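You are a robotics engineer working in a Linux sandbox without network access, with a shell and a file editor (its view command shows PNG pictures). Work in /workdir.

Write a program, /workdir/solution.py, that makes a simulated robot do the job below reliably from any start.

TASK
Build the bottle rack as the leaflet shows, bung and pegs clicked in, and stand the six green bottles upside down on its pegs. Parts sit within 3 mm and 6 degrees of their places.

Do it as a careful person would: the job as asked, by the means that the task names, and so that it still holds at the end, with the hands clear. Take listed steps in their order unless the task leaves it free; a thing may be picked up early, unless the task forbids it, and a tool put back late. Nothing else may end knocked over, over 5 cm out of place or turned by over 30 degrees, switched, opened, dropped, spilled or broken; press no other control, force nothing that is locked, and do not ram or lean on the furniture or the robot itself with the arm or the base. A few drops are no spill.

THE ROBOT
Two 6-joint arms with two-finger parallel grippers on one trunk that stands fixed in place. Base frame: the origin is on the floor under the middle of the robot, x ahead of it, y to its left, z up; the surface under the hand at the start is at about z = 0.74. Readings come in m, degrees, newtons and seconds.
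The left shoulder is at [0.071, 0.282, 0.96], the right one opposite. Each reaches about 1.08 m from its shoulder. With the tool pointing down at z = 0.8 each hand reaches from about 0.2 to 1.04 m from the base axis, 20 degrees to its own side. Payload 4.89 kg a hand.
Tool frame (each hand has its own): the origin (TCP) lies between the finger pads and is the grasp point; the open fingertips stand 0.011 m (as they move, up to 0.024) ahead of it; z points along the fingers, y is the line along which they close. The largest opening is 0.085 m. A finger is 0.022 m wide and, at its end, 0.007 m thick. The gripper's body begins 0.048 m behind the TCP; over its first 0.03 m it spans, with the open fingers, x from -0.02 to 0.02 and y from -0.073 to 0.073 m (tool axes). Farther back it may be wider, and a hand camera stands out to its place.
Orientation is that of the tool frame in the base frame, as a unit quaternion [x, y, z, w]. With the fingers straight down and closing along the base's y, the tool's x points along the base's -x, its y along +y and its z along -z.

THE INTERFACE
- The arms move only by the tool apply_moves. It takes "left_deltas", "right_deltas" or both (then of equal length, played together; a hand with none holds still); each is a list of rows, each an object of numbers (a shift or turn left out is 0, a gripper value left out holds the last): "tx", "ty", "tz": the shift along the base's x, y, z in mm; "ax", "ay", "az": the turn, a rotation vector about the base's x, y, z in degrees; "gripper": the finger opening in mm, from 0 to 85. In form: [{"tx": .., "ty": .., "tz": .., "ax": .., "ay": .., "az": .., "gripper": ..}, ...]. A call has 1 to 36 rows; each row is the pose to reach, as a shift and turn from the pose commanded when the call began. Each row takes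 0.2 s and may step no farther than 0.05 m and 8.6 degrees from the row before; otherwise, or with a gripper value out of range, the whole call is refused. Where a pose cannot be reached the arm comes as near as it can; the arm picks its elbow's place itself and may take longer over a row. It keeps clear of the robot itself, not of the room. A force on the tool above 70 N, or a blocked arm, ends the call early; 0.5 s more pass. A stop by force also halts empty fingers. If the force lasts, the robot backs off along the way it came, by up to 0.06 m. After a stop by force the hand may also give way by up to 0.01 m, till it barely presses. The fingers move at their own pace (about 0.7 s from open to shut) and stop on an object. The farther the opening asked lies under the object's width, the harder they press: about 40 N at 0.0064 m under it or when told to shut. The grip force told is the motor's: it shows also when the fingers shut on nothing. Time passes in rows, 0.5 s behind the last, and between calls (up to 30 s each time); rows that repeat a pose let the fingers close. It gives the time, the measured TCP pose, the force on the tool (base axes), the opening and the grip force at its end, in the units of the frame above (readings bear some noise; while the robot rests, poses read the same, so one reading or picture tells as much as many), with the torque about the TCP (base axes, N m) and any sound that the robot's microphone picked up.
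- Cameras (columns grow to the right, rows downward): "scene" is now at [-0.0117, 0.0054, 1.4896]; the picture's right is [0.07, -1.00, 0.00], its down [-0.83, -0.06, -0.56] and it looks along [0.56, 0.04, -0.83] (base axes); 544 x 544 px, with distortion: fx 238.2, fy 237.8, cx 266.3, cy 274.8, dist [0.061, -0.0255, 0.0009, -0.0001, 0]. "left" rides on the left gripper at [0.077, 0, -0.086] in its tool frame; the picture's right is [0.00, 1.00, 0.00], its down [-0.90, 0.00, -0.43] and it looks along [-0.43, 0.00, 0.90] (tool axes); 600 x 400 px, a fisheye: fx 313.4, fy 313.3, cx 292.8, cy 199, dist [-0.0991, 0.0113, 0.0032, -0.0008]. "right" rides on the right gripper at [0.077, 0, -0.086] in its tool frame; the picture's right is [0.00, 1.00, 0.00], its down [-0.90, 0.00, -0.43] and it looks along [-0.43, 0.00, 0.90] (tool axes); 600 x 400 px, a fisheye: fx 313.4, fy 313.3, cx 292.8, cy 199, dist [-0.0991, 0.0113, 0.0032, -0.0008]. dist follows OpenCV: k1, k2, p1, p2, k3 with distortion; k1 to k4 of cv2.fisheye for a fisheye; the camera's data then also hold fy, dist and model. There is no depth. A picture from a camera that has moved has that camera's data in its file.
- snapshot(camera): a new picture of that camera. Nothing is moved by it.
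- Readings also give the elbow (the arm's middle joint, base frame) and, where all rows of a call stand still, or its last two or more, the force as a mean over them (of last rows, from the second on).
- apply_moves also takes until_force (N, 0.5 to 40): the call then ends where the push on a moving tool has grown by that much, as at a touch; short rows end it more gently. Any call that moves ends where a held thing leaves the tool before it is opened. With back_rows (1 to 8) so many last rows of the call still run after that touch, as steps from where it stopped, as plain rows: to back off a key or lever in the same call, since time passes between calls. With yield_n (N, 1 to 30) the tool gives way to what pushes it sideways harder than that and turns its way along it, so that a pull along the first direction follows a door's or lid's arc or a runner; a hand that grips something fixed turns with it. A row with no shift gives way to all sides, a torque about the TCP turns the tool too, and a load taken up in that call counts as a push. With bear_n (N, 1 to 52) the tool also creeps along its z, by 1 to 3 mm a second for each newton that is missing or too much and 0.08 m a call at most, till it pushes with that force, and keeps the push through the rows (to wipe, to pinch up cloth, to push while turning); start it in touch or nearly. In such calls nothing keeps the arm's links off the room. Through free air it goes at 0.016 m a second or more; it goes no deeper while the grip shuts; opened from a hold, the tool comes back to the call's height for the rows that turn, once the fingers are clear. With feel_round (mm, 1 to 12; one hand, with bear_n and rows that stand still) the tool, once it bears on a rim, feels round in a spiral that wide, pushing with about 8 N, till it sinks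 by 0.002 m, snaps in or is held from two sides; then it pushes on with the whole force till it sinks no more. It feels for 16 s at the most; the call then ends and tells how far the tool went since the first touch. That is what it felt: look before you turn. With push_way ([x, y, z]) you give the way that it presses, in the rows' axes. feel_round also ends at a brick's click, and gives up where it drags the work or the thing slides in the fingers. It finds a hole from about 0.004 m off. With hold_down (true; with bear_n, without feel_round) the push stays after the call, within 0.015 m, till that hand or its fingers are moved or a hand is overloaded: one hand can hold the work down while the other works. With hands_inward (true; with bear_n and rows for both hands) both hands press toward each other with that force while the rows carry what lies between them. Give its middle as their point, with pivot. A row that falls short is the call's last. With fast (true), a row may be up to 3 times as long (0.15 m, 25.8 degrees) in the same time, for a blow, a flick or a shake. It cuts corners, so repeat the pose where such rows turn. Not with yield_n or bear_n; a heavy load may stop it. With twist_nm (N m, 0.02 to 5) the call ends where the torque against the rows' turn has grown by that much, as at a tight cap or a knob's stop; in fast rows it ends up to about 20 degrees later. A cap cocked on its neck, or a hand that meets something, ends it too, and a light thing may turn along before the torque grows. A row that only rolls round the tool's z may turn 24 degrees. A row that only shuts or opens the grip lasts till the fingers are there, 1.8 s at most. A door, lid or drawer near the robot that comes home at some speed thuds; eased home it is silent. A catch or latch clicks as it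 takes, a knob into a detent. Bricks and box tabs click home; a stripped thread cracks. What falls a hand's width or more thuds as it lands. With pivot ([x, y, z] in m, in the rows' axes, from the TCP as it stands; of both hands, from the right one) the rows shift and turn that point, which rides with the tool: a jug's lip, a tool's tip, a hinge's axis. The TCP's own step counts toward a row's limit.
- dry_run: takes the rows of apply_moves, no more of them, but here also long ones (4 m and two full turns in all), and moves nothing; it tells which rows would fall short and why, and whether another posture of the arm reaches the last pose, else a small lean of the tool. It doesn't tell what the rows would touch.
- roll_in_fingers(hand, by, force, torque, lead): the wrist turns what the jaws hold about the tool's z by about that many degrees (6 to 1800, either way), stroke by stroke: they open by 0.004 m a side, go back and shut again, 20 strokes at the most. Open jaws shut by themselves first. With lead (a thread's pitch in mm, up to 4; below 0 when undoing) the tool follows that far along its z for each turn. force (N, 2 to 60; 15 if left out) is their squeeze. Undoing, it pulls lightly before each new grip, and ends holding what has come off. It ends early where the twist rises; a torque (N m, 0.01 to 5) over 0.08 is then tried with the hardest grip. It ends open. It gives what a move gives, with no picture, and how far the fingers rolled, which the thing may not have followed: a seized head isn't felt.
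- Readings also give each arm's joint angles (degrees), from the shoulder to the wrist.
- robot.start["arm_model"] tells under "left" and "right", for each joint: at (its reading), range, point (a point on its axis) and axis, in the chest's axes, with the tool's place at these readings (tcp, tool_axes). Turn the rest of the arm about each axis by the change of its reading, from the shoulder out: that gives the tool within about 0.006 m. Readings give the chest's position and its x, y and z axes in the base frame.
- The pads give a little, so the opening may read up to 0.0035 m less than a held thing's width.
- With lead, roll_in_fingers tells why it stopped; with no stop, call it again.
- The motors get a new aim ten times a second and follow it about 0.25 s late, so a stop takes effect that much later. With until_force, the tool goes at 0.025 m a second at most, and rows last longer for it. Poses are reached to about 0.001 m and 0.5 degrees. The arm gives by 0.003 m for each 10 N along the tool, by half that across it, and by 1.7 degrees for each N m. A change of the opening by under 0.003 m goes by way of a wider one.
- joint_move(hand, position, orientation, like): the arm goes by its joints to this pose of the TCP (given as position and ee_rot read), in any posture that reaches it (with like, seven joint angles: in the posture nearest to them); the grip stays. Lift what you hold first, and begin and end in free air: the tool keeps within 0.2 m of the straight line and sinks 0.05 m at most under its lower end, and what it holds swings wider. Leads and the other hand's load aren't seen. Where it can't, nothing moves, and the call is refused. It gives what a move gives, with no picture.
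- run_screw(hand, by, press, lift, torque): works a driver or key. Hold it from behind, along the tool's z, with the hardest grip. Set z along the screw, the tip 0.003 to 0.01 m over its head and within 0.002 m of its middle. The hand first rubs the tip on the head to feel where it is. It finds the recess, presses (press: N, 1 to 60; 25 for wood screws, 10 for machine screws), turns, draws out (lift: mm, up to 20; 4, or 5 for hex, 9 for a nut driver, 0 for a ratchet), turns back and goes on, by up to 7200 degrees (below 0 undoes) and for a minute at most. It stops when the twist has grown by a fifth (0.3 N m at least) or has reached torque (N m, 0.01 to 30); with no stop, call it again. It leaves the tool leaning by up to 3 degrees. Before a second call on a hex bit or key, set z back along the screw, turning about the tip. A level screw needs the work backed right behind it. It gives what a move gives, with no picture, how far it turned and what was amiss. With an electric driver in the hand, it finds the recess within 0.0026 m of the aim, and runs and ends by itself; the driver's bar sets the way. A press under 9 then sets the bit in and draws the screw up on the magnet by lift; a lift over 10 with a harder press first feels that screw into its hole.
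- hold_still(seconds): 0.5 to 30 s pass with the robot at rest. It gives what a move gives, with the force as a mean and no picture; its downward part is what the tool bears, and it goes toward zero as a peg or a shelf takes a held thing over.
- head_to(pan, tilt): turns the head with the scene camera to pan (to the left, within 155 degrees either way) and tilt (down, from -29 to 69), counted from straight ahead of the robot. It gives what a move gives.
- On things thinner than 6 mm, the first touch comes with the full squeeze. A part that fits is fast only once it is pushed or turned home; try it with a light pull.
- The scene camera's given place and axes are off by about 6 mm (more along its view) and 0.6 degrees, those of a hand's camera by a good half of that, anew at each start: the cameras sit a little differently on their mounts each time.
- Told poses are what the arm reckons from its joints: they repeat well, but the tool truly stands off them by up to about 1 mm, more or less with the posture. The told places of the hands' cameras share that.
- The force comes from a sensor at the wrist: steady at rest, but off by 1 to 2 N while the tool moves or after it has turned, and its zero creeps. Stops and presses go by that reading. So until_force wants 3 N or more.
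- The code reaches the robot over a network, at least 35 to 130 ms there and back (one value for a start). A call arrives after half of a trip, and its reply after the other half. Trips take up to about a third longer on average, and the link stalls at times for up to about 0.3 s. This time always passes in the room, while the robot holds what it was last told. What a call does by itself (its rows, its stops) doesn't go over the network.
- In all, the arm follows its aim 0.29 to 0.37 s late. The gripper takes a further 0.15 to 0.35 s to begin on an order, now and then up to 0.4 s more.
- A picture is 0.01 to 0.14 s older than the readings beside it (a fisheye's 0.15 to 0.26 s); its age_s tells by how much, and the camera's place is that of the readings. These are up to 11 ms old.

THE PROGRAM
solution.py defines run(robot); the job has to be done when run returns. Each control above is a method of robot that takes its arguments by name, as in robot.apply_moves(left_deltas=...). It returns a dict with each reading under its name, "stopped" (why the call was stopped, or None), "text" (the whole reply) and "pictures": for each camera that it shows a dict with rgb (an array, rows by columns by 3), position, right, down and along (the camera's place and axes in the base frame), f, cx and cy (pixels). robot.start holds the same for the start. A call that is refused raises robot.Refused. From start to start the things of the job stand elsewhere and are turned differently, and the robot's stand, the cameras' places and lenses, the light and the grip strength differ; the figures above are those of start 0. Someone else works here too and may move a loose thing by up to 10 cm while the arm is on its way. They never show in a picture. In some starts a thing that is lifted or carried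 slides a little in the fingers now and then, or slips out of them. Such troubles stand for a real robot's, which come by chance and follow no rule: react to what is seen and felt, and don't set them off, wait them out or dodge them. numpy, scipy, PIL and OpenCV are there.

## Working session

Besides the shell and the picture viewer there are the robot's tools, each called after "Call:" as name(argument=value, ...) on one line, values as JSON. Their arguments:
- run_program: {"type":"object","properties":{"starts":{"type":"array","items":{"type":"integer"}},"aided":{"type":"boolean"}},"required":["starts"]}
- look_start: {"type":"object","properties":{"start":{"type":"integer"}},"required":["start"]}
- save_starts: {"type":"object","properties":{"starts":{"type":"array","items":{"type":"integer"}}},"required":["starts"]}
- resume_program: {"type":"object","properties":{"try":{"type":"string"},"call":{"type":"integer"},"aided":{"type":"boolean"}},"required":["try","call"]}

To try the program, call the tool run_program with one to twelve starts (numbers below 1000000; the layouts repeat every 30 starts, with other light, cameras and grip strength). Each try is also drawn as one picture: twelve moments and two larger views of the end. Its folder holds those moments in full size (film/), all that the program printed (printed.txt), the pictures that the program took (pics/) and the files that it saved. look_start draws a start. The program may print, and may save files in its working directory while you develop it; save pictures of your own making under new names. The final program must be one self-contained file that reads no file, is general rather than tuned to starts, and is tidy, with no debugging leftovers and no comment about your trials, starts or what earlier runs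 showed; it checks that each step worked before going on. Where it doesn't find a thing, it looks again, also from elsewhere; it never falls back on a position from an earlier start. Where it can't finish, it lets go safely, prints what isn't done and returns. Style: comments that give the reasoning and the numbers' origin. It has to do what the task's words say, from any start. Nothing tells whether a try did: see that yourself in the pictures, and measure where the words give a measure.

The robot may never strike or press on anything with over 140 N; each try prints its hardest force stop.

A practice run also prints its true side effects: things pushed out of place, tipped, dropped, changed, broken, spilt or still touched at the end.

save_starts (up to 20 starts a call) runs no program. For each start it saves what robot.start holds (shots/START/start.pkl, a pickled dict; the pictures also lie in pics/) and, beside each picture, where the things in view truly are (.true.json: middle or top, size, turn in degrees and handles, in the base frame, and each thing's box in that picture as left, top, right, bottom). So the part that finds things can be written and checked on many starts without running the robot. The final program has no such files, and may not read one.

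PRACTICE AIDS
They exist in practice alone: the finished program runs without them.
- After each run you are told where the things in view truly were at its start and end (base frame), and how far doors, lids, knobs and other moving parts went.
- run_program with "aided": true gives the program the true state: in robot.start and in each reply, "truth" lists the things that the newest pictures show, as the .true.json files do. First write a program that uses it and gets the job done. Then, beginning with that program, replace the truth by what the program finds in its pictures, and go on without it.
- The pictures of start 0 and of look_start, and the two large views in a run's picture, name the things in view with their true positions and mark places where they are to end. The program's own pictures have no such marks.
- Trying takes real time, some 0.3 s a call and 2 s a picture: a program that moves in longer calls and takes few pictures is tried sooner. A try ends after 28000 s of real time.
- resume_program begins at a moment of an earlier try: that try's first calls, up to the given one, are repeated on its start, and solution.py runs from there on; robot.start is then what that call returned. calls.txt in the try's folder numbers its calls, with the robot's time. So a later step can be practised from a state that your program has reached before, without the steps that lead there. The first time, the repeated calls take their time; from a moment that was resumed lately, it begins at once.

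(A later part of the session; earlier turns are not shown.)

Call:
run_program(starts=[46,47,48,50,51,52,53,54,26,27], aided=true)

```text
start 46: the program ran to its end; ended at 1006 s after 456 calls; force stops 0; side effects: none; picture: runs/025_start46/film.png
truly, at the start (base frame, m): drip pan middle [0.575, 0.055, 0.749], turned -98.0 degrees; peg rail middle [0.535, -0.198, 0.755], turned 0.0 degrees; peg rail middle [0.535, -0.274, 0.755], turned 0.0 degrees; stubby beer bottle middle [0.403, 0.175, 0.815], turned -108.0 degrees; stubby beer bottle middle [0.464, 0.314, 0.819], turned -90.0 degrees; stubby beer bottle middle [0.662, 0.479, 0.819], turned 85.0 degrees; stubby beer bottle middle [0.387, 0.0, 0.815], turned 153.0 degrees; stubby beer bottle middle [0.448, 0.468, 0.819], turned -110.0 degrees; stubby beer bottle middle [0.53, 0.432, 0.819], turned 104.0 degrees; drain bung middle [0.431, -0.401, 0.756], turned -147.0 degrees; bottle peg middle [0.419, -0.113, 0.78], turned -174.0 degrees; bottle peg middle [0.73, -0.442, 0.78], turned -124.0 degrees; bottle peg middle [0.794, -0.29, 0.78], turned 84.0 degrees; bottle peg middle [0.514, -0.504, 0.78], turned -44.0 degrees; bottle peg middle [0.609, -0.515, 0.78], turned -20.0 degrees; bottle peg middle [0.484, -0.401, 0.784], turned 75.0 degrees
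truly, at the end (base frame, m): drip pan middle [0.576, 0.057, 0.749], turned -97.0 degrees; peg rail middle [0.627, 0.05, 0.755], turned 83.0 degrees; peg rail middle [0.524, 0.064, 0.755], turned 83.0 degrees; stubby beer bottle middle [0.626, 0.049, 0.846], turned 158.0 degrees; stubby beer bottle middle [0.615, -0.041, 0.846], turned -78.0 degrees; stubby beer bottle middle [0.512, -0.027, 0.846], turned 118.0 degrees; stubby beer bottle middle [0.639, 0.141, 0.846], turned 19.0 degrees; stubby beer bottle middle [0.523, 0.064, 0.846], turned -57.0 degrees; stubby beer bottle middle [0.535, 0.155, 0.846], turned 98.0 degrees; drain bung middle [0.57, 0.011, 0.757], turned -125.0 degrees; bottle peg middle [0.616, -0.041, 0.798], turned 180.0 degrees; bottle peg middle [0.627, 0.05, 0.798], turned 178.0 degrees; bottle peg middle [0.64, 0.141, 0.798], turned 106.0 degrees; bottle peg middle [0.513, -0.027, 0.798], turned -11.0 degrees; bottle peg middle [0.524, 0.064, 0.798], turned -17.0 degrees; bottle peg middle [0.536, 0.155, 0.798], turned 69.0 degrees
98 DROP peg right [ 0.51 -0.33  0.93]
170 DROP peg right [ 0.64 -0.02  0.92]
297 DROP bottle right [0.62 0.03 1.03]
456 The rack is built and holds the six bottles.

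start 47: the program ran to its end; ended at 974 s after 458 calls; force stops 0; side effects: none; picture: runs/025_start47/film.png
truly, at the start (base frame, m): drip pan middle [0.649, 0.097, 0.749], turned -83.0 degrees; peg rail middle [0.635, -0.148, 0.755], turned 0.0 degrees; peg rail middle [0.635, -0.224, 0.755], turned 0.0 degrees; stubby beer bottle middle [0.502, 0.475, 0.819], turned -171.0 degrees; stubby beer bottle middle [0.472, 0.192, 0.815], turned 114.0 degrees; stubby beer bottle middle [0.602, 0.504, 0.819], turned 109.0 degrees; stubby beer bottle middle [0.648, 0.338, 0.819], turned -70.0 degrees; stubby beer bottle middle [0.766, 0.501, 0.819], turned -54.0 degrees; stubby beer bottle middle [0.736, 0.329, 0.819], turned -71.0 degrees; drain bung middle [0.844, -0.169, 0.752], turned 132.0 degrees; bottle peg middle [0.488, 0.104, 0.78], turned -75.0 degrees; bottle peg middle [0.629, -0.432, 0.78], turned -106.0 degrees; bottle peg middle [0.436, -0.229, 0.78], turned -117.0 degrees; bottle peg middle [0.716, -0.406, 0.78], turned -167.0 degrees; bottle peg middle [0.502, -0.297, 0.784], turned -130.0 degrees; bottle peg middle [0.968, -0.217, 0.78], turned 121.0 degrees
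truly, at the end (base frame, m): drip pan middle [0.651, 0.096, 0.749], turned -82.0 degrees; peg rail middle [0.703, 0.103, 0.755], turned 98.0 degrees; peg rail middle [0.599, 0.09, 0.755], turned 98.0 degrees; stubby beer bottle middle [0.586, 0.181, 0.846], turned 17.0 degrees; stubby beer bottle middle [0.69, 0.193, 0.846], turned -4.0 degrees; stubby beer bottle middle [0.599, 0.089, 0.846], turned 66.0 degrees; stubby beer bottle middle [0.702, 0.103, 0.846], turned -72.0 degrees; stubby beer bottle middle [0.611, -0.002, 0.846], turned -89.0 degrees; stubby beer bottle middle [0.714, 0.011, 0.846], turned -71.0 degrees; drain bung middle [0.657, 0.051, 0.757], turned 141.0 degrees; bottle peg middle [0.715, 0.011, 0.798], turned -109.0 degrees; bottle peg middle [0.599, 0.09, 0.798], turned -89.0 degrees; bottle peg middle [0.69, 0.194, 0.798], turned -109.0 degrees; bottle peg middle [0.612, -0.002, 0.798], turned -150.0 degrees; bottle peg middle [0.703, 0.103, 0.798], turned -124.0 degrees; bottle peg middle [0.587, 0.181, 0.798], turned -29.0 degrees
65 DROP peg right [0.69 0.19 0.87]
130 DROP peg right [ 0.78 -0.02  0.93]
236 DROP bottle left [0.57 0.12 1.08]
378 DROP bottle left [0.6  0.27 1.11]
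458 The rack is built and holds the six bottles.

start 48: the program ran to its end; ended at 1084 s after 519 calls; force stops 8, the hardest at 81 N; side effects: none; picture: runs/025_start48/film.png
truly, at the start (base frame, m): drip pan middle [0.533, 0.044, 0.749], turned 2.0 degrees; peg rail middle [0.535, -0.198, 0.755], turned 0.0 degrees; peg rail middle [0.535, -0.274, 0.755], turned 0.0 degrees; stubby beer bottle middle [0.414, 0.395, 0.819], turned -89.0 degrees; stubby beer bottle middle [0.415, 0.285, 0.819], turned -89.0 degrees; stubby beer bottle middle [0.55, 0.406, 0.819], turned -152.0 degrees; stubby beer bottle middle [0.509, 0.286, 0.819], turned -89.0 degrees; stubby beer bottle middle [0.664, 0.381, 0.819], turned 64.0 degrees; stubby beer bottle middle [0.603, 0.288, 0.819], turned -89.0 degrees; drain bung middle [0.438, -0.107, 0.752], turned 169.0 degrees; bottle peg middle [0.619, -0.461, 0.78], turned 13.0 degrees; bottle peg middle [0.522, -0.469, 0.78], turned 103.0 degrees; bottle peg middle [0.557, -0.109, 0.78], turned 93.0 degrees; bottle peg middle [0.828, -0.213, 0.78], turned -104.0 degrees; bottle peg middle [0.811, -0.299, 0.78], turned -115.0 degrees; bottle peg middle [0.346, -0.297, 0.78], turned -68.0 degrees
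truly, at the end (base frame, m): drip pan middle [0.534, 0.039, 0.749], turned 2.0 degrees; peg rail middle [0.532, 0.091, 0.755], turned 2.0 degrees; peg rail middle [0.536, -0.012, 0.755], turned 2.0 degrees; stubby beer bottle middle [0.412, 0.395, 0.819], turned -89.0 degrees; stubby beer bottle middle [0.439, 0.086, 0.846], turned -58.0 degrees; stubby beer bottle middle [0.582, 0.54, 0.769], turned 137.0 degrees; stubby beer bottle middle [0.623, 0.094, 0.846], turned -80.0 degrees; stubby beer bottle middle [0.461, 0.366, 0.772], turned -1.0 degrees; stubby beer bottle middle [0.537, -0.236, 0.819], turned -6.0 degrees; drain bung middle [0.58, 0.041, 0.757], turned 170.0 degrees; bottle peg middle [0.445, -0.016, 0.798], turned 45.0 degrees; bottle peg middle [0.537, -0.012, 0.798], turned 124.0 degrees; bottle peg middle [0.624, 0.094, 0.798], turned 95.0 degrees; bottle peg middle [0.44, 0.087, 0.798], turned -93.0 degrees; bottle peg middle [0.538, -0.236, 0.867], turned -8.0 degrees; bottle peg middle [0.628, -0.009, 0.798], turned 12.0 degrees
143 DROP peg right [ 0.63 -0.01  0.83]
282 DROP bottle left [0.53 0.1  1.12]
287 Setback: stopped in row 28 (left hand): the force on the tool passed its limit at 73 N (the readings are from after the stop); the commanded pose is now the measured one.
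292 Setback: stopped in row 9 (left hand): the force on the tool passed its limit at 76 N (the readings are from after the stop); the commanded pose is now the measured one.
296 Setback: stopped in row 8 (left hand): the force on the tool passed its limit at 76 N (the readings are from after the stop); the commanded pose is now the measured one.
301 Setback: stopped in row 6 (left hand): the force on the tool passed its limit at 76 N (the readings are from after the stop); the commanded pose is now the measured one.
306 Setback: stopped in row 4 (left hand): the force on the tool passed its limit at 80 N (the readings are from after the stop); the commanded pose is now the measured one.
309 Setback: stopped in row 4 (left hand): the force on the tool passed its limit at 78 N (the readings are from after the stop); the commanded pose is now the measured one.
313 Setback: stopped in row 9 (left hand): the force on the tool passed its limit at 74 N (the readings are from after the stop); the commanded pose is now the measured one.
318 Setback: stopped in row 3 (left hand): the force on the tool passed its limit at 81 N (the readings are from after the stop); the commanded pose is now the measured one.
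354 Setback: the left hand missed a bottle.
365 Setback: a bottle is not where it was seen.
377 Setback: the left hand missed a bottle.
389 Setback: the left hand missed a bottle.
519 Not done: the first row of bottles, the second row of bottles.

start 50: the program ran to its end; ended at 1077 s after 489 calls; force stops 0; side effects: none; picture: runs/025_start50/film.png
truly, at the start (base frame, m): drip pan middle [0.74, -0.02, 0.749], turned -85.0 degrees; peg rail middle [0.685, -0.248, 0.755], turned 0.0 degrees; peg rail middle [0.685, -0.324, 0.755], turned 0.0 degrees; stubby beer bottle middle [0.563, 0.11, 0.815], turned 95.0 degrees; stubby beer bottle middle [0.539, -0.001, 0.815], turned 121.0 degrees; stubby beer bottle middle [0.534, 0.249, 0.819], turned 6.0 degrees; stubby beer bottle middle [0.668, 0.254, 0.819], turned -158.0 degrees; stubby beer bottle middle [0.617, 0.406, 0.819], turned 66.0 degrees; stubby beer bottle middle [0.784, 0.29, 0.819], turned 98.0 degrees; drain bung middle [0.711, -0.395, 0.756], turned 129.0 degrees; bottle peg middle [0.539, -0.425, 0.784], turned 10.0 degrees; bottle peg middle [0.84, -0.547, 0.78], turned 48.0 degrees; bottle peg middle [0.641, -0.419, 0.784], turned -33.0 degrees; bottle peg middle [0.641, -0.54, 0.78], turned 72.0 degrees; bottle peg middle [0.535, -0.115, 0.78], turned 88.0 degrees; bottle peg middle [0.774, -0.577, 0.78], turned 53.0 degrees
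truly, at the end (base frame, m): drip pan middle [0.74, -0.019, 0.749], turned -85.0 degrees; peg rail middle [0.792, -0.014, 0.755], turned 95.0 degrees; peg rail middle [0.688, -0.024, 0.755], turned 96.0 degrees; stubby beer bottle middle [0.791, -0.015, 0.846], turned -79.0 degrees; stubby beer bottle middle [0.784, 0.077, 0.846], turned 58.0 degrees; stubby beer bottle middle [0.689, -0.023, 0.846], turned -158.0 degrees; stubby beer bottle middle [0.801, -0.107, 0.846], turned -5.0 degrees; stubby beer bottle middle [0.696, -0.116, 0.846], turned 149.0 degrees; stubby beer bottle middle [0.678, 0.068, 0.846], turned 88.0 degrees; drain bung middle [0.745, -0.065, 0.757], turned 144.0 degrees; bottle peg middle [0.688, -0.024, 0.798], turned 71.0 degrees; bottle peg middle [0.784, 0.077, 0.798], turned -7.0 degrees; bottle peg middle [0.697, -0.115, 0.798], turned 98.0 degrees; bottle peg middle [0.792, -0.014, 0.798], turned 138.0 degrees; bottle peg middle [0.679, 0.068, 0.798], turned 37.0 degrees
67 DROP peg right [0.75 0.05 0.9 ]
203 DROP peg right [ 0.7  -0.08  0.93]
289 DROP bottle right [ 0.6  -0.07  1.11]
355 DROP bottle left [0.62 0.1  1.12]
488 The rack is built and holds the six bottles.

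start 51: the program ran to its end; ended at 797 s after 350 calls; force stops 0; side effects: none; picture: runs/025_start51/film.png
truly, at the start (base frame, m): drip pan middle [0.598, 0.027, 0.749], turned -87.0 degrees; peg rail middle [0.585, -0.198, 0.755], turned 0.0 degrees; peg rail middle [0.585, -0.274, 0.755], turned 0.0 degrees; stubby beer bottle middle [0.449, 0.426, 0.819], turned -64.0 degrees; stubby beer bottle middle [0.692, 0.237, 0.819], turned 172.0 degrees; stubby beer bottle middle [0.584, 0.257, 0.819], turned 177.0 degrees; stubby beer bottle middle [0.449, 0.341, 0.819], turned -9.0 degrees; stubby beer bottle middle [0.631, 0.377, 0.819], turned -116.0 degrees; stubby beer bottle middle [0.418, 0.027, 0.815], turned 125.0 degrees; drain bung middle [0.64, -0.519, 0.752], turned -45.0 degrees; bottle peg middle [0.518, -0.518, 0.78], turned -106.0 degrees; bottle peg middle [0.514, -0.401, 0.784], turned 142.0 degrees; bottle peg middle [0.444, -0.398, 0.784], turned -119.0 degrees; bottle peg middle [0.44, -0.1, 0.78], turned -170.0 degrees; bottle peg middle [0.692, -0.486, 0.78], turned -91.0 degrees; bottle peg middle [0.684, -0.352, 0.784], turned 58.0 degrees
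truly, at the end (base frame, m): drip pan middle [0.597, 0.028, 0.749], turned -87.0 degrees; peg rail middle [0.649, 0.031, 0.755], turned 94.0 degrees; peg rail middle [0.545, 0.025, 0.755], turned 94.0 degrees; stubby beer bottle middle [0.549, -0.067, 0.846], turned -102.0 degrees; stubby beer bottle middle [0.649, 0.032, 0.846], turned 32.0 degrees; stubby beer bottle middle [0.654, -0.062, 0.846], turned 73.0 degrees; stubby beer bottle middle [0.538, 0.116, 0.846], turned -147.0 degrees; stubby beer bottle middle [0.544, 0.025, 0.846], turned -32.0 degrees; stubby beer bottle middle [0.642, 0.122, 0.846], turned 59.0 degrees; drain bung middle [0.6, -0.018, 0.757], turned -21.0 degrees; bottle peg middle [0.55, -0.067, 0.798], turned -83.0 degrees; bottle peg middle [0.649, 0.031, 0.798], turned 165.0 degrees; bottle peg middle [0.539, 0.117, 0.798], turned -75.0 degrees; bottle peg middle [0.655, -0.061, 0.798], turned -176.0 degrees; bottle peg middle [0.545, 0.025, 0.798], turned -58.0 degrees; bottle peg middle [0.643, 0.123, 0.798], turned 82.0 degrees
190 DROP bottle right [0.65 0.03 1.  ]
205 DROP bottle left [0.59 0.17 1.1 ]
350 The rack is built and holds the six bottles.

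start 52: the program ran to its end; ended at 1128 s after 502 calls; force stops 0; side effects: none; picture: runs/025_start52/film.png
truly, at the start (base frame, m): drip pan middle [0.754, -0.031, 0.749], turned -82.0 degrees; peg rail middle [0.735, -0.248, 0.755], turned 0.0 degrees; peg rail middle [0.735, -0.324, 0.755], turned 0.0 degrees; stubby beer bottle middle [0.777, 0.309, 0.819], turned -84.0 degrees; stubby beer bottle middle [0.575, 0.088, 0.815], turned -9.0 degrees; stubby beer bottle middle [0.598, 0.388, 0.819], turned 156.0 degrees; stubby beer bottle middle [0.608, 0.239, 0.819], turned -159.0 degrees; stubby beer bottle middle [0.821, 0.396, 0.819], turned -142.0 degrees; stubby beer bottle middle [0.693, 0.328, 0.819], turned -14.0 degrees; drain bung middle [0.671, -0.565, 0.752], turned 98.0 degrees; bottle peg middle [0.582, -0.17, 0.78], turned -6.0 degrees; bottle peg middle [0.944, -0.405, 0.78], turned -38.0 degrees; bottle peg middle [0.676, -0.409, 0.784], turned 136.0 degrees; bottle peg middle [0.75, -0.426, 0.784], turned 106.0 degrees; bottle peg middle [0.625, -0.529, 0.78], turned 93.0 degrees; bottle peg middle [0.534, -0.435, 0.78], turned 137.0 degrees
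truly, at the end (base frame, m): drip pan middle [0.754, -0.031, 0.749], turned -82.0 degrees; peg rail middle [0.806, -0.024, 0.755], turned 98.0 degrees; peg rail middle [0.703, -0.038, 0.755], turned 98.0 degrees; stubby beer bottle middle [0.818, -0.116, 0.846], turned -59.0 degrees; stubby beer bottle middle [0.793, 0.067, 0.846], turned -174.0 degrees; stubby beer bottle middle [0.715, -0.13, 0.846], turned 152.0 degrees; stubby beer bottle middle [0.805, -0.024, 0.846], turned 6.0 degrees; stubby beer bottle middle [0.702, -0.038, 0.846], turned -79.0 degrees; stubby beer bottle middle [0.69, 0.053, 0.846], turned -150.0 degrees; drain bung middle [0.76, -0.076, 0.757], turned 125.0 degrees; bottle peg middle [0.818, -0.115, 0.798], turned -8.0 degrees; bottle peg middle [0.794, 0.067, 0.798], turned 76.0 degrees; bottle peg middle [0.715, -0.129, 0.798], turned 109.0 degrees; bottle peg middle [0.703, -0.038, 0.798], turned 120.0 degrees; bottle peg middle [0.691, 0.054, 0.798], turned 155.0 degrees
91 DROP peg right [0.79 0.07 0.87]
158 Setback: the right hand's load slipped out.
375 DROP bottle left [0.62 0.13 1.03]
solution.py:1556: UserWarning: Gimbal lock detected. Setting third angle to zero since it is not possible to uniquely determine all angles.
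  r = (s.hook and s.hook(s, k, kw)) or getattr(s.r, k)(**kw); s.n += 1
445 DROP bottle left [0.62 0.13 1.02]
500 The rack is built and holds the six bottles.

start 53: the program ran to its end; ended at 733 s after 328 calls; force stops 0; side effects: none; picture: runs/025_start53/film.png
truly, at the start (base frame, m): drip pan middle [0.622, -0.032, 0.749], turned -93.0 degrees; peg rail middle [0.585, -0.248, 0.755], turned 0.0 degrees; peg rail middle [0.585, -0.324, 0.755], turned 0.0 degrees; stubby beer bottle middle [0.543, 0.204, 0.819], turned -168.0 degrees; stubby beer bottle middle [0.456, 0.002, 0.815], turned 139.0 degrees; stubby beer bottle middle [0.585, 0.327, 0.819], turned -3.0 degrees; stubby beer bottle middle [0.456, 0.109, 0.815], turned -27.0 degrees; stubby beer bottle middle [0.715, 0.387, 0.819], turned 47.0 degrees; stubby beer bottle middle [0.671, 0.29, 0.819], turned 29.0 degrees; drain bung middle [0.638, -0.509, 0.752], turned 108.0 degrees; bottle peg middle [0.536, -0.575, 0.78], turned 163.0 degrees; bottle peg middle [0.392, -0.255, 0.78], turned -157.0 degrees; bottle peg middle [0.464, -0.074, 0.78], turned 144.0 degrees; bottle peg middle [0.668, -0.45, 0.784], turned -65.0 degrees; bottle peg middle [0.861, -0.39, 0.78], turned 56.0 degrees; bottle peg middle [0.486, -0.511, 0.78], turned -88.0 degrees
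truly, at the end (base frame, m): drip pan middle [0.622, -0.032, 0.749], turned -93.0 degrees; peg rail middle [0.675, -0.034, 0.755], turned 87.0 degrees; peg rail middle [0.57, -0.03, 0.755], turned 87.0 degrees; stubby beer bottle middle [0.678, 0.057, 0.846], turned -1.0 degrees; stubby beer bottle middle [0.674, -0.034, 0.846], turned 73.0 degrees; stubby beer bottle middle [0.569, -0.031, 0.846], turned -148.0 degrees; stubby beer bottle middle [0.67, -0.126, 0.846], turned -123.0 degrees; stubby beer bottle middle [0.565, -0.122, 0.846], turned 161.0 degrees; stubby beer bottle middle [0.573, 0.062, 0.846], turned 158.0 degrees; drain bung middle [0.62, -0.078, 0.757], turned 96.0 degrees; bottle peg middle [0.566, -0.122, 0.798], turned -169.0 degrees; bottle peg middle [0.675, -0.034, 0.798], turned -121.0 degrees; bottle peg middle [0.679, 0.058, 0.798], turned 101.0 degrees; bottle peg middle [0.67, -0.126, 0.798], turned -46.0 degrees; bottle peg middle [0.57, -0.03, 0.798], turned 73.0 degrees; bottle peg middle [0.574, 0.062, 0.798], turned -20.0 degrees
142 DROP bottle left [0.56 0.07 1.07]
182 DROP bottle right [0.68 0.06 0.99]
328 The rack is built and holds the six bottles.

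start 54: the program ran to its end; ended at 1455 s after 681 calls; force stops 0; side effects: none; picture: runs/025_start54/film.png
truly, at the start (base frame, m): drip pan middle [0.669, -0.039, 0.749], turned -99.0 degrees; peg rail middle [0.639, -0.287, 0.755], turned 1.0 degrees; peg rail middle [0.64, -0.363, 0.755], turned 1.0 degrees; stubby beer bottle middle [0.602, 0.343, 0.819], turned 12.0 degrees; stubby beer bottle middle [0.475, 0.047, 0.815], turned -111.0 degrees; stubby beer bottle middle [0.667, 0.201, 0.819], turned -149.0 degrees; stubby beer bottle middle [0.496, 0.377, 0.819], turned 26.0 degrees; stubby beer bottle middle [0.715, 0.329, 0.819], turned -39.0 degrees; stubby beer bottle middle [0.495, 0.199, 0.819], turned -14.0 degrees; drain bung middle [0.919, -0.386, 0.752], turned -100.0 degrees; bottle peg middle [0.716, -0.42, 0.784], turned -40.0 degrees; bottle peg middle [0.525, -0.596, 0.78], turned 164.0 degrees; bottle peg middle [0.492, -0.177, 0.78], turned -13.0 degrees; bottle peg middle [0.932, -0.488, 0.78], turned 15.0 degrees; bottle peg middle [0.446, -0.522, 0.78], turned -71.0 degrees; bottle peg middle [0.774, -0.551, 0.78], turned 145.0 degrees
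truly, at the end (base frame, m): drip pan middle [0.669, -0.038, 0.749], turned -99.0 degrees; peg rail middle [0.72, -0.046, 0.755], turned 81.0 degrees; peg rail middle [0.617, -0.03, 0.755], turned 81.0 degrees; stubby beer bottle middle [0.63, 0.06, 0.846], turned -171.0 degrees; stubby beer bottle middle [0.734, 0.044, 0.846], turned -68.0 degrees; stubby beer bottle middle [0.72, -0.046, 0.846], turned -21.0 degrees; stubby beer bottle middle [0.618, -0.029, 0.846], turned 176.0 degrees; stubby beer bottle middle [0.279, 0.153, 0.027], turned -43.0 degrees; stubby beer bottle middle [0.705, -0.137, 0.846], turned -154.0 degrees; bottle peg middle [0.706, -0.137, 0.798], turned -26.0 degrees; bottle peg middle [0.618, -0.03, 0.798], turned -165.0 degrees; bottle peg middle [0.734, 0.045, 0.798], turned -2.0 degrees; bottle peg middle [0.604, -0.121, 0.798], turned 17.0 degrees; bottle peg middle [0.72, -0.046, 0.798], turned -69.0 degrees; bottle peg middle [0.631, 0.061, 0.798], turned -175.0 degrees; parts tray middle [0.614, 0.281, 0.746], turned -93.0 degrees
80 DROP peg right [ 0.72 -0.16  0.87]
299 DROP bottle right [0.63 0.03 1.02]
328 DROP bottle left [0.6  0.1  1.09]
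405 Setback: no bottle is within sight and reach.
430 Setback: no bottle is within sight and reach.
452 Setback: no bottle is within sight and reach.
475 Setback: no bottle is within sight and reach.
681 cut short

start 26: the program ran to its end; ended at 864 s after 397 calls; force stops 0; side effects: none; picture: runs/025_start26/film.png
truly, at the start (base frame, m): drip pan middle [0.728, -0.035, 0.749], turned -87.0 degrees; peg rail middle [0.735, -0.298, 0.755], turned 0.0 degrees; peg rail middle [0.735, -0.374, 0.755], turned 0.0 degrees; stubby beer bottle middle [0.627, 0.258, 0.819], turned 120.0 degrees; stubby beer bottle middle [0.553, -0.084, 0.815], turned -139.0 degrees; stubby beer bottle middle [0.638, 0.357, 0.819], turned -143.0 degrees; stubby beer bottle middle [0.746, 0.253, 0.819], turned -172.0 degrees; stubby beer bottle middle [0.749, 0.372, 0.819], turned 61.0 degrees; stubby beer bottle middle [0.871, 0.242, 0.819], turned -173.0 degrees; drain bung middle [0.935, -0.552, 0.752], turned -130.0 degrees; bottle peg middle [0.547, -0.48, 0.78], turned 20.0 degrees; bottle peg middle [0.722, -0.579, 0.78], turned -166.0 degrees; bottle peg middle [0.548, -0.336, 0.78], turned -7.0 degrees; bottle peg middle [0.612, -0.441, 0.784], turned 42.0 degrees; bottle peg middle [0.975, -0.379, 0.78], turned -62.0 degrees; bottle peg middle [0.576, -0.206, 0.78], turned 119.0 degrees
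truly, at the end (base frame, m): drip pan middle [0.728, -0.035, 0.749], turned -87.0 degrees; peg rail middle [0.779, -0.031, 0.755], turned 93.0 degrees; peg rail middle [0.675, -0.037, 0.755], turned 93.0 degrees; stubby beer bottle middle [0.784, -0.122, 0.846], turned 49.0 degrees; stubby beer bottle middle [0.773, 0.061, 0.846], turned -47.0 degrees; stubby beer bottle middle [0.675, -0.038, 0.846], turned -4.0 degrees; stubby beer bottle middle [0.78, -0.032, 0.846], turned 17.0 degrees; stubby beer bottle middle [0.68, -0.13, 0.846], turned 148.0 degrees; stubby beer bottle middle [0.669, 0.054, 0.846], turned 7.0 degrees; drain bung middle [0.731, -0.08, 0.757], turned -115.0 degrees; bottle peg middle [0.681, -0.129, 0.798], turned 34.0 degrees; bottle peg middle [0.676, -0.037, 0.798], turned -172.0 degrees; bottle peg middle [0.67, 0.054, 0.798], turned 16.0 degrees; bottle peg middle [0.785, -0.123, 0.798], turned 49.0 degrees; bottle peg middle [0.779, -0.031, 0.798], turned -68.0 degrees; bottle peg middle [0.774, 0.061, 0.798], turned 119.0 degrees
50 Setback: the right hand's load slipped out.
63 Setback: the right hand's load slipped out.
128 DROP peg right [ 0.61 -0.44  0.87]
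261 DROP bottle right [ 0.78 -0.03  0.96]
276 DROP bottle left [0.61 0.19 1.03]
397 The rack is built and holds the six bottles.

start 27: the program ran to its end; ended at 905 s after 426 calls; force stops 0; side effects: none; picture: runs/025_start27/film.png
truly, at the start (base frame, m): drip pan middle [0.754, -0.018, 0.749], turned -76.0 degrees; peg rail middle [0.735, -0.248, 0.755], turned 0.0 degrees; peg rail middle [0.735, -0.324, 0.755], turned 0.0 degrees; stubby beer bottle middle [0.615, 0.405, 0.819], turned -151.0 degrees; stubby beer bottle middle [0.574, 0.119, 0.815], turned 179.0 degrees; stubby beer bottle middle [0.725, 0.403, 0.819], turned -72.0 degrees; stubby beer bottle middle [0.607, 0.255, 0.819], turned 131.0 degrees; stubby beer bottle middle [0.839, 0.346, 0.819], turned 148.0 degrees; stubby beer bottle middle [0.768, 0.251, 0.819], turned -151.0 degrees; drain bung middle [0.816, -0.497, 0.752], turned 81.0 degrees; bottle peg middle [0.557, -0.188, 0.78], turned -95.0 degrees; bottle peg middle [0.806, -0.433, 0.784], turned 130.0 degrees; bottle peg middle [0.965, -0.4, 0.78], turned -80.0 degrees; bottle peg middle [0.729, -0.451, 0.784], turned 160.0 degrees; bottle peg middle [0.676, -0.511, 0.78], turned -114.0 degrees; bottle peg middle [0.793, -0.545, 0.78], turned -76.0 degrees
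truly, at the end (base frame, m): drip pan middle [0.754, -0.021, 0.749], turned -76.0 degrees; peg rail middle [0.804, -0.009, 0.755], turned 104.0 degrees; peg rail middle [0.703, -0.034, 0.755], turned 104.0 degrees; stubby beer bottle middle [0.725, -0.123, 0.846], turned 16.0 degrees; stubby beer bottle middle [0.781, 0.081, 0.846], turned -4.0 degrees; stubby beer bottle middle [0.702, -0.034, 0.846], turned -64.0 degrees; stubby beer bottle middle [0.826, -0.099, 0.846], turned 74.0 degrees; stubby beer bottle middle [0.681, 0.055, 0.846], turned 46.0 degrees; stubby beer bottle middle [0.804, -0.009, 0.846], turned 5.0 degrees; bottle peg middle [0.826, -0.098, 0.798], turned -90.0 degrees; bottle peg middle [0.804, -0.008, 0.798], turned 116.0 degrees; bottle peg middle [0.782, 0.081, 0.798], turned -66.0 degrees; bottle peg middle [0.726, -0.123, 0.798], turned 175.0 degrees; bottle peg middle [0.703, -0.034, 0.798], turned -100.0 degrees; bottle peg middle [0.681, 0.056, 0.798], turned -62.0 degrees
45 Setback: a rail has not gone down between its ribs.
115 DROP peg right [0.79 0.04 0.93]
261 DROP bottle right [0.78 0.08 0.99]
303 DROP bottle left [0.6  0.21 1.  ]
426 The rack is built and holds the six bottles.
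```

```bash
cd /workdir; python dev/log.py 025_start48 276 400 | cut -c1-140 | grep -v "look_round/look$\|survey/travel\|(same)" | head -150
```

```text
276 stand_on_peg/look
277 fetch/take/approach/make_way_for/travel r 420 -501 1110 -0 -0 0 g68 F[-1  0 -1]
278 fetch/take/approach/travel l 661 380 945 -0 30 0 g60 F[0 0 0]
279 fetch/take/approach/look
280 fetch/take/lower l 661 382 896 -0 30 0 g60 F[0 0 0]
281 fetch/take/grip/fingers l 661 382 896 0 30 -0 g26 F[0 0 1]
282 fetch/take/lift l 662 382 946 0 30 -0 g26 F[ 0  0 -2]
  >> DROP bottle left [0.53 0.1  1.12]
283 hand_over/travel l 535 100 1120 110 30 -0 g52 F[ 1 -1  1] STOP the held thing left the tool
  >> Setback: the left hand's load slipped out.
284  r 420 -500 1110 -0 -0 0 g68 F[-1  0 -1]
285 free_empty_hands/release/fingers l 535 100 1120 110 30 -0 g66 F[ 1 -2  1]
286 free_empty_hands/release/fingers r 420 -500 1110 -0 0 -0 g83 F[-1  0 -1]
287 inspect/look_round/travel l 544 185 1013 -92 3 0 g85 F[-2  3  5] STOP stopped in row 28 (left hand): the force
  >> Setback: stopped in row 28 (left hand): the force on the tool passed its limit at 73 N (the readings are from after the stop); the comm
288  r 420 -500 1110 -0 0 -0 g83 F[-1  0 -1]
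289 back_off l 539 166 1017 -55 6 -1 g85 F[-1  7 27]
290 back_off l 539 163 1018 -47 7 -1 g85 F[-2  5 19]
291 back_off l 538 160 1020 -39 8 -0 g85 F[-1  3  9]
292 inspect/look_round/travel l 540 139 1023 -89 -6 0 g85 F[-2  2  4] STOP stopped in row 9 (left hand): the force 
  >> Setback: stopped in row 9 (left hand): the force on the tool passed its limit at 76 N (the readings are from after the stop); the comma
293  r 420 -500 1110 -0 0 -0 g83 F[-2  0 -1]
294 back_off l 539 157 1019 -46 6 -0 g85 F[-1  3 16]
295 back_off l 538 160 1019 -39 8 -0 g85 F[-1  2 10]
296 inspect/look_round/travel l 546 218 1000 -84 12 -1 g85 F[-1  4  4] STOP stopped in row 8 (left hand): the force 
  >> Setback: stopped in row 8 (left hand): the force on the tool passed its limit at 76 N (the readings are from after the stop); the comma
297  r 420 -500 1110 -0 0 -0 g83 F[-1  0 -1]
298 back_off l 542 200 1007 -71 11 -0 g85 F[-2 19 51]
299 back_off l 541 189 1010 -63 10 -1 g85 F[-2 14 42]
300 back_off l 540 179 1014 -55 9 -1 g85 F[-1  9 32]
301 inspect/look_round/travel l 545 234 992 -78 17 -1 g85 F[-2  4  4] STOP stopped in row 6 (left hand): the force  HEARD pop
  >> Setback: stopped in row 6 (left hand): the force on the tool passed its limit at 76 N (the readings are from after the stop); the comma
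302  r 419 -500 1110 -0 0 -0 g83 F[-1  0 -1]
303 back_off l 542 209 1003 -68 14 -0 g85 F[-2 22 52]
304 back_off l 542 193 1009 -61 11 -0 g85 F[-2 16 44]
305 back_off l 540 178 1014 -55 9 -0 g85 F[-2  8 31]
306 inspect/look_round/travel l 518 179 1014 -66 4 -0 g85 F[-1  3  4] STOP stopped in row 4 (left hand): the force 
  >> Setback: stopped in row 4 (left hand): the force on the tool passed its limit at 80 N (the readings are from after the stop); the comma
307  r 420 -500 1110 -0 0 -0 g83 F[-1  0 -1]
308 back_off l 540 179 1014 -55 9 -1 g85 F[-2  9 33]
309 inspect/look_round/travel l 546 226 996 -69 18 -2 g85 F[-1  6  5] STOP stopped in row 4 (left hand): the force 
  >> Setback: stopped in row 4 (left hand): the force on the tool passed its limit at 78 N (the readings are from after the stop); the comma
310  r 420 -500 1110 -0 0 -0 g83 F[-1  0 -1]
311 back_off l 542 200 1006 -62 13 -1 g85 F[-2 19 50]
312 back_off l 540 178 1014 -55 9 -1 g85 F[-2  9 31]
313 inspect/look_round/travel l 572 177 1012 -109 3 0 g85 F[-1  2  3] STOP stopped in row 9 (left hand): the force 
  >> Setback: stopped in row 9 (left hand): the force on the tool passed its limit at 74 N (the readings are from after the stop); the comma
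314  r 420 -500 1110 -0 0 -0 g83 F[-1  0  0]
315 back_off l 553 178 1012 -79 6 -0 g85 F[ 0 13 46]
316 back_off l 548 178 1013 -71 7 -1 g85 F[-1 11 42]
317 back_off l 544 178 1013 -63 8 -1 g85 F[-1 10 35]
318 inspect/look_round/travel l 515 205 1004 -67 11 -1 g85 F[-2  4  3] STOP stopped in row 3 (left hand): the force 
  >> Setback: stopped in row 3 (left hand): the force on the tool passed its limit at 81 N (the readings are from after the stop); the comma
319  r 420 -500 1110 -0 0 -0 g83 F[-1  0 -1]
320 back_off l 544 179 1013 -63 8 -0 g85 F[-2 11 38]
321 inspect/look_round/travel l 548 323 929 -93 30 0 g85 F[-1  1 -1] HEARD thud, thud
        bottle true [0.577, 0.533, 0.773] yaw 151 tilt 102 | err [ -26 -128   45] dyaw 0.0 tilt 0
        bottle true [0.461, 0.366, 0.771] yaw 1 tilt 91 | err [-46  28  47] dyaw 0.0 tilt 0
        bottle true [0.53, 0.187, 0.777] yaw -165 tilt 94 | err [  2 -93  69] dyaw 0.0 tilt 180
        peg true [0.529, 0.138, 0.772] yaw 168 tilt 92 | err [  3 -44  26] dyaw 0.0 tilt 0
323 inspect/look_round/travel l 469 147 979 -34 0 -0 g85 F[-1  1 -1]
        bottle true [0.582, 0.54, 0.769] yaw 137 tilt 103 | err [ -31 -135   49] dyaw 0.0 tilt 0
        bottle true [0.461, 0.366, 0.772] yaw -1 tilt 90 | err [-46  28  46] dyaw 0.0 tilt 0
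        bottle true [0.529, 0.187, 0.777] yaw -166 tilt 94 | err [  3 -93  69] dyaw 0.0 tilt 180
        peg true [0.529, 0.138, 0.772] yaw 168 tilt 92 | err [  3 -44  26] dyaw 0.0 tilt 0
325 inspect/look_round/travel l 465 69 979 26 -0 -0 g85 F[-1  0  0]
        bottle true [0.582, 0.54, 0.769] yaw 137 tilt 103 | err [ -31 -135   49] dyaw 0.0 tilt 0
        bottle true [0.461, 0.366, 0.772] yaw -1 tilt 90 | err [ 2 -2 14] dyaw 0.0 tilt 77
        peg true [0.529, 0.138, 0.772] yaw 168 tilt 92 | err [  3 -47  26] dyaw 0.0 tilt 0
327 fetch/take/approach/travel l 529 182 857 -91 -9 0 g70 F[-1  1  0]
329 fetch/take/lower l 529 182 776 -91 -9 0 g70 F[0 0 0]
330 fetch/take/grip/fingers l 529 183 776 -91 -9 0 g54 F[0 1 0]
331 fetch/take/lift l 529 183 856 -91 -9 -0 g54 F[ 0  0 -2]
332 set_down/approach/travel l 598 -240 810 -30 -5 -0 g54 F[ 0  0 -2]
333 set_down/approach/look
        bottle true [0.582, 0.54, 0.769] yaw 137 tilt 103 | err [ -31 -135   49] dyaw 0.0 tilt 0
        bottle true [0.461, 0.366, 0.772] yaw -1 tilt 90 | err [ 2 -2 14] dyaw 0.0 tilt 77
        peg true [0.638, -0.263, 0.81] yaw -123 tilt 91 | err [ -9 254 -12] dyaw 0.0 tilt 0
334 set_down/lower l 598 -240 771 -30 -5 0 g54 F[ 0  0 -1] STOP stopped in row 11 (left hand): the force
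335 set_down/lower l 598 -240 771 -30 -5 0 g54 F[ 0  0 -1] STOP stopped in row 3 (left hand): the force 
336 set_down/release/fingers l 598 -240 771 -30 -5 0 g66 F[0 0 0]
337 set_down/lift l 598 -240 831 -30 -5 -0 g66 F[0 0 0]
338 fetch/take/approach/make_way_for/travel l 420 500 1110 -0 -0 -0 g66 F[0 0 0]
339 fetch/take/approach/travel r 590 -236 850 -30 -30 -0 g74 F[-1 -1 -2]
340 fetch/take/approach/look
        bottle true [0.582, 0.54, 0.769] yaw 137 tilt 103 | err [ -31 -135   49] dyaw 0.0 tilt 0
        bottle true [0.461, 0.366, 0.772] yaw -1 tilt 90 | err [ 2 -2 14] dyaw 0.0 tilt 77
        peg true [0.638, -0.263, 0.769] yaw -119 tilt 90 | err [ -9 254  29] dyaw 0.0 tilt 0
341 fetch/take/lower r 590 -236 772 -30 -30 0 g74 F[0 0 1]
342 fetch/take/grip/fingers r 590 -236 772 -30 -30 0 g54 F[0 1 1]
343 fetch/take/lift r 590 -236 852 -30 -30 0 g54 F[ 0  1 -1]
344 set_down/approach/travel r 532 -238 854 11 60 -0 g54 F[3 1 0]
345 set_down/approach/look
        bottle true [0.582, 0.54, 0.769] yaw 137 tilt 103 | err [ -31 -135   49] dyaw 0.0 tilt 0
        bottle true [0.461, 0.366, 0.772] yaw -1 tilt 90 | err [ 2 -2 14] dyaw 0.0 tilt 77
        peg true [0.534, -0.237, 0.907] yaw -158 tilt 180 | err [   3  224 -109] dyaw 0.0 tilt 0
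346 set_down/lower r 531 -239 815 11 62 1 g54 F[0 1 0] STOP stopped in row 11 (right hand): the forc
347 set_down/lower r 531 -239 815 11 62 1 g54 F[1 0 1] STOP stopped in row 2 (right hand): the force
348 set_down/release/fingers r 531 -239 815 10 62 1 g66 F[1 0 0]
349 set_down/lift r 530 -239 874 11 61 1 g66 F[-1  0  0]
350 fetch/take/approach/make_way_for/travel r 420 -500 1110 -0 -0 0 g66 F[-3 -1  0]
351 fetch/take/approach/travel l 530 -235 945 -30 30 0 g60 F[1 0 0]
352 fetch/take/approach/look
        bottle true [0.582, 0.54, 0.769] yaw 137 tilt 103 | err [ -31 -135   49] dyaw 0.0 tilt 0
        bottle true [0.461, 0.366, 0.772] yaw -1 tilt 90 | err [ 2 -2 14] dyaw 0.0 tilt 77
        peg true [0.533, -0.237, 0.867] yaw -159 tilt 180 | err [  4 224 -69] dyaw 0.0 tilt 0
353 fetch/take/lower l 532 -235 895 -30 30 0 g60 F[0 0 0]
354 fetch/take/grip/fingers l 532 -235 895 -30 30 -0 g29 F[0 0 0]
  >> Setback: the left hand missed a bottle.
355  r 420 -500 1110 -0 -0 0 g66 F[-2 -1  0]
356 free_empty_hands/release/fingers l 532 -235 895 -30 30 0 g44 F[ 0  0 -1]
357 free_empty_hands/release/fingers r 420 -500 1110 -0 -0 -0 g82 F[-3 -1  0]
358 inspect/look_round/travel l 562 -165 979 -114 0 -0 g85 F[-1  1 -1]
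        bottle true [0.582, 0.54, 0.769] yaw 137 tilt 103 | err [ -31 -135   49] dyaw 0.0 tilt 0
        bottle true [0.461, 0.366, 0.772] yaw -1 tilt 90 | err [ 2 -2 14] dyaw 0.0 tilt 77
        peg true [0.534, -0.236, 0.867] yaw -158 tilt 180 | err [  3 223 -69] dyaw 0.0 tilt 0
360 inspect/look_round/travel l 485 -173 979 -55 -0 0 g85 F[ 0  0 -1]
362 inspect/look_round/travel l 453 -243 979 6 -0 0 g85 F[0 0 0]
        bottle true [0.582, 0.54, 0.769] yaw 137 tilt 103 | err [ -31 -135   49] dyaw 0.0 tilt 0
        bottle true [0.461, 0.366, 0.772] yaw -1 tilt 90 | err [ 2 -2 14] dyaw 0.0 tilt 77
        bottle true [0.533, -0.237, 0.819] yaw -155 tilt 0 | err [ 2 -2  0] dyaw 0.0 tilt 177
        peg true [0.534, -0.236, 0.867] yaw -158 tilt 180 | err [  2 223 -69] dyaw 0.0 tilt 0
364 fetch/take/approach/travel l 530 -236 926 -42 38 0 g64 F[0 0 0]
  >> Setback: a bottle is not where it was seen.
366  r 420 -500 1110 0 -0 -0 g82 F[-3 -1  0]
367 free_empty_hands/release/fingers l 530 -236 926 -42 38 0 g79 F[0 0 0]
368 inspect/look_round/travel l 563 -164 979 -114 -0 -0 g85 F[-1  1 -1]
370 inspect/look_round/travel l 486 -172 979 -54 -0 0 g85 F[0 0 0]
372 inspect/look_round/travel l 453 -244 979 6 -0 -0 g85 F[0 0 0]
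        bottle true [0.582, 0.54, 0.769] yaw 137 tilt 103 | err [ -31 -135   49] dyaw 0.0 tilt 0
        bottle true [0.461, 0.366, 0.772] yaw -1 tilt 90 | err [ 2 -2 14] dyaw 0.0 tilt 77
        peg true [0.534, -0.236, 0.867] yaw -158 tilt 180 | err [  2 223 -69] dyaw 0.0 tilt 0
374 fetch/take/approach/travel l 530 -235 946 -30 30 0 g60 F[ 0  0 -1]
376 fetch/take/lower l 529 -235 895 -30 30 0 g60 F[0 0 1]
377 fetch/take/grip/fingers l 529 -235 895 -30 30 0 g29 F[0 0 0]
  >> Setback: the left hand missed a bottle.
378  r 420 -500 1110 -0 -0 -0 g82 F[-2 -1 -1]
379 free_empty_hands/release/fingers l 529 -235 895 -30 30 0 g44 F[0 0 0]
380 inspect/look_round/travel l 562 -164 979 -114 -0 -0 g85 F[-1  0 -1]
        bottle true [0.582, 0.54, 0.769] yaw 137 tilt 103 | err [ -31 -135   49] dyaw 0.0 tilt 0
        bottle true [0.461, 0.366, 0.772] yaw -1 tilt 90 | err [ 2 -2 14] dyaw 0.0 tilt 77
        peg true [0.533, -0.237, 0.867] yaw -158 tilt 180 | err [  3 224 -69] dyaw 0.0 tilt 0
382 inspect/look_round/travel l 483 -172 979 -54 0 0 g85 F[0 1 0]
384 inspect/look_round/travel l 451 -243 979 6 -0 0 g85 F[0 0 0]
386 fetch/take/approach/travel l 529 -236 946 -30 30 0 g60 F[0 0 0]
388 fetch/take/lower l 530 -235 896 -30 30 0 g60 F[0 0 0]
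389 fetch/take/grip/fingers l 530 -235 896 -30 30 0 g29 F[0 0 1]
  >> Setback: the left hand missed a bottle.
390  r 420 -500 1110 -0 -0 -0 g82 F[-2  0  0]
391 free_empty_hands/release/fingers l 530 -235 896 -30 30 0 g44 F[0 0 1]
```

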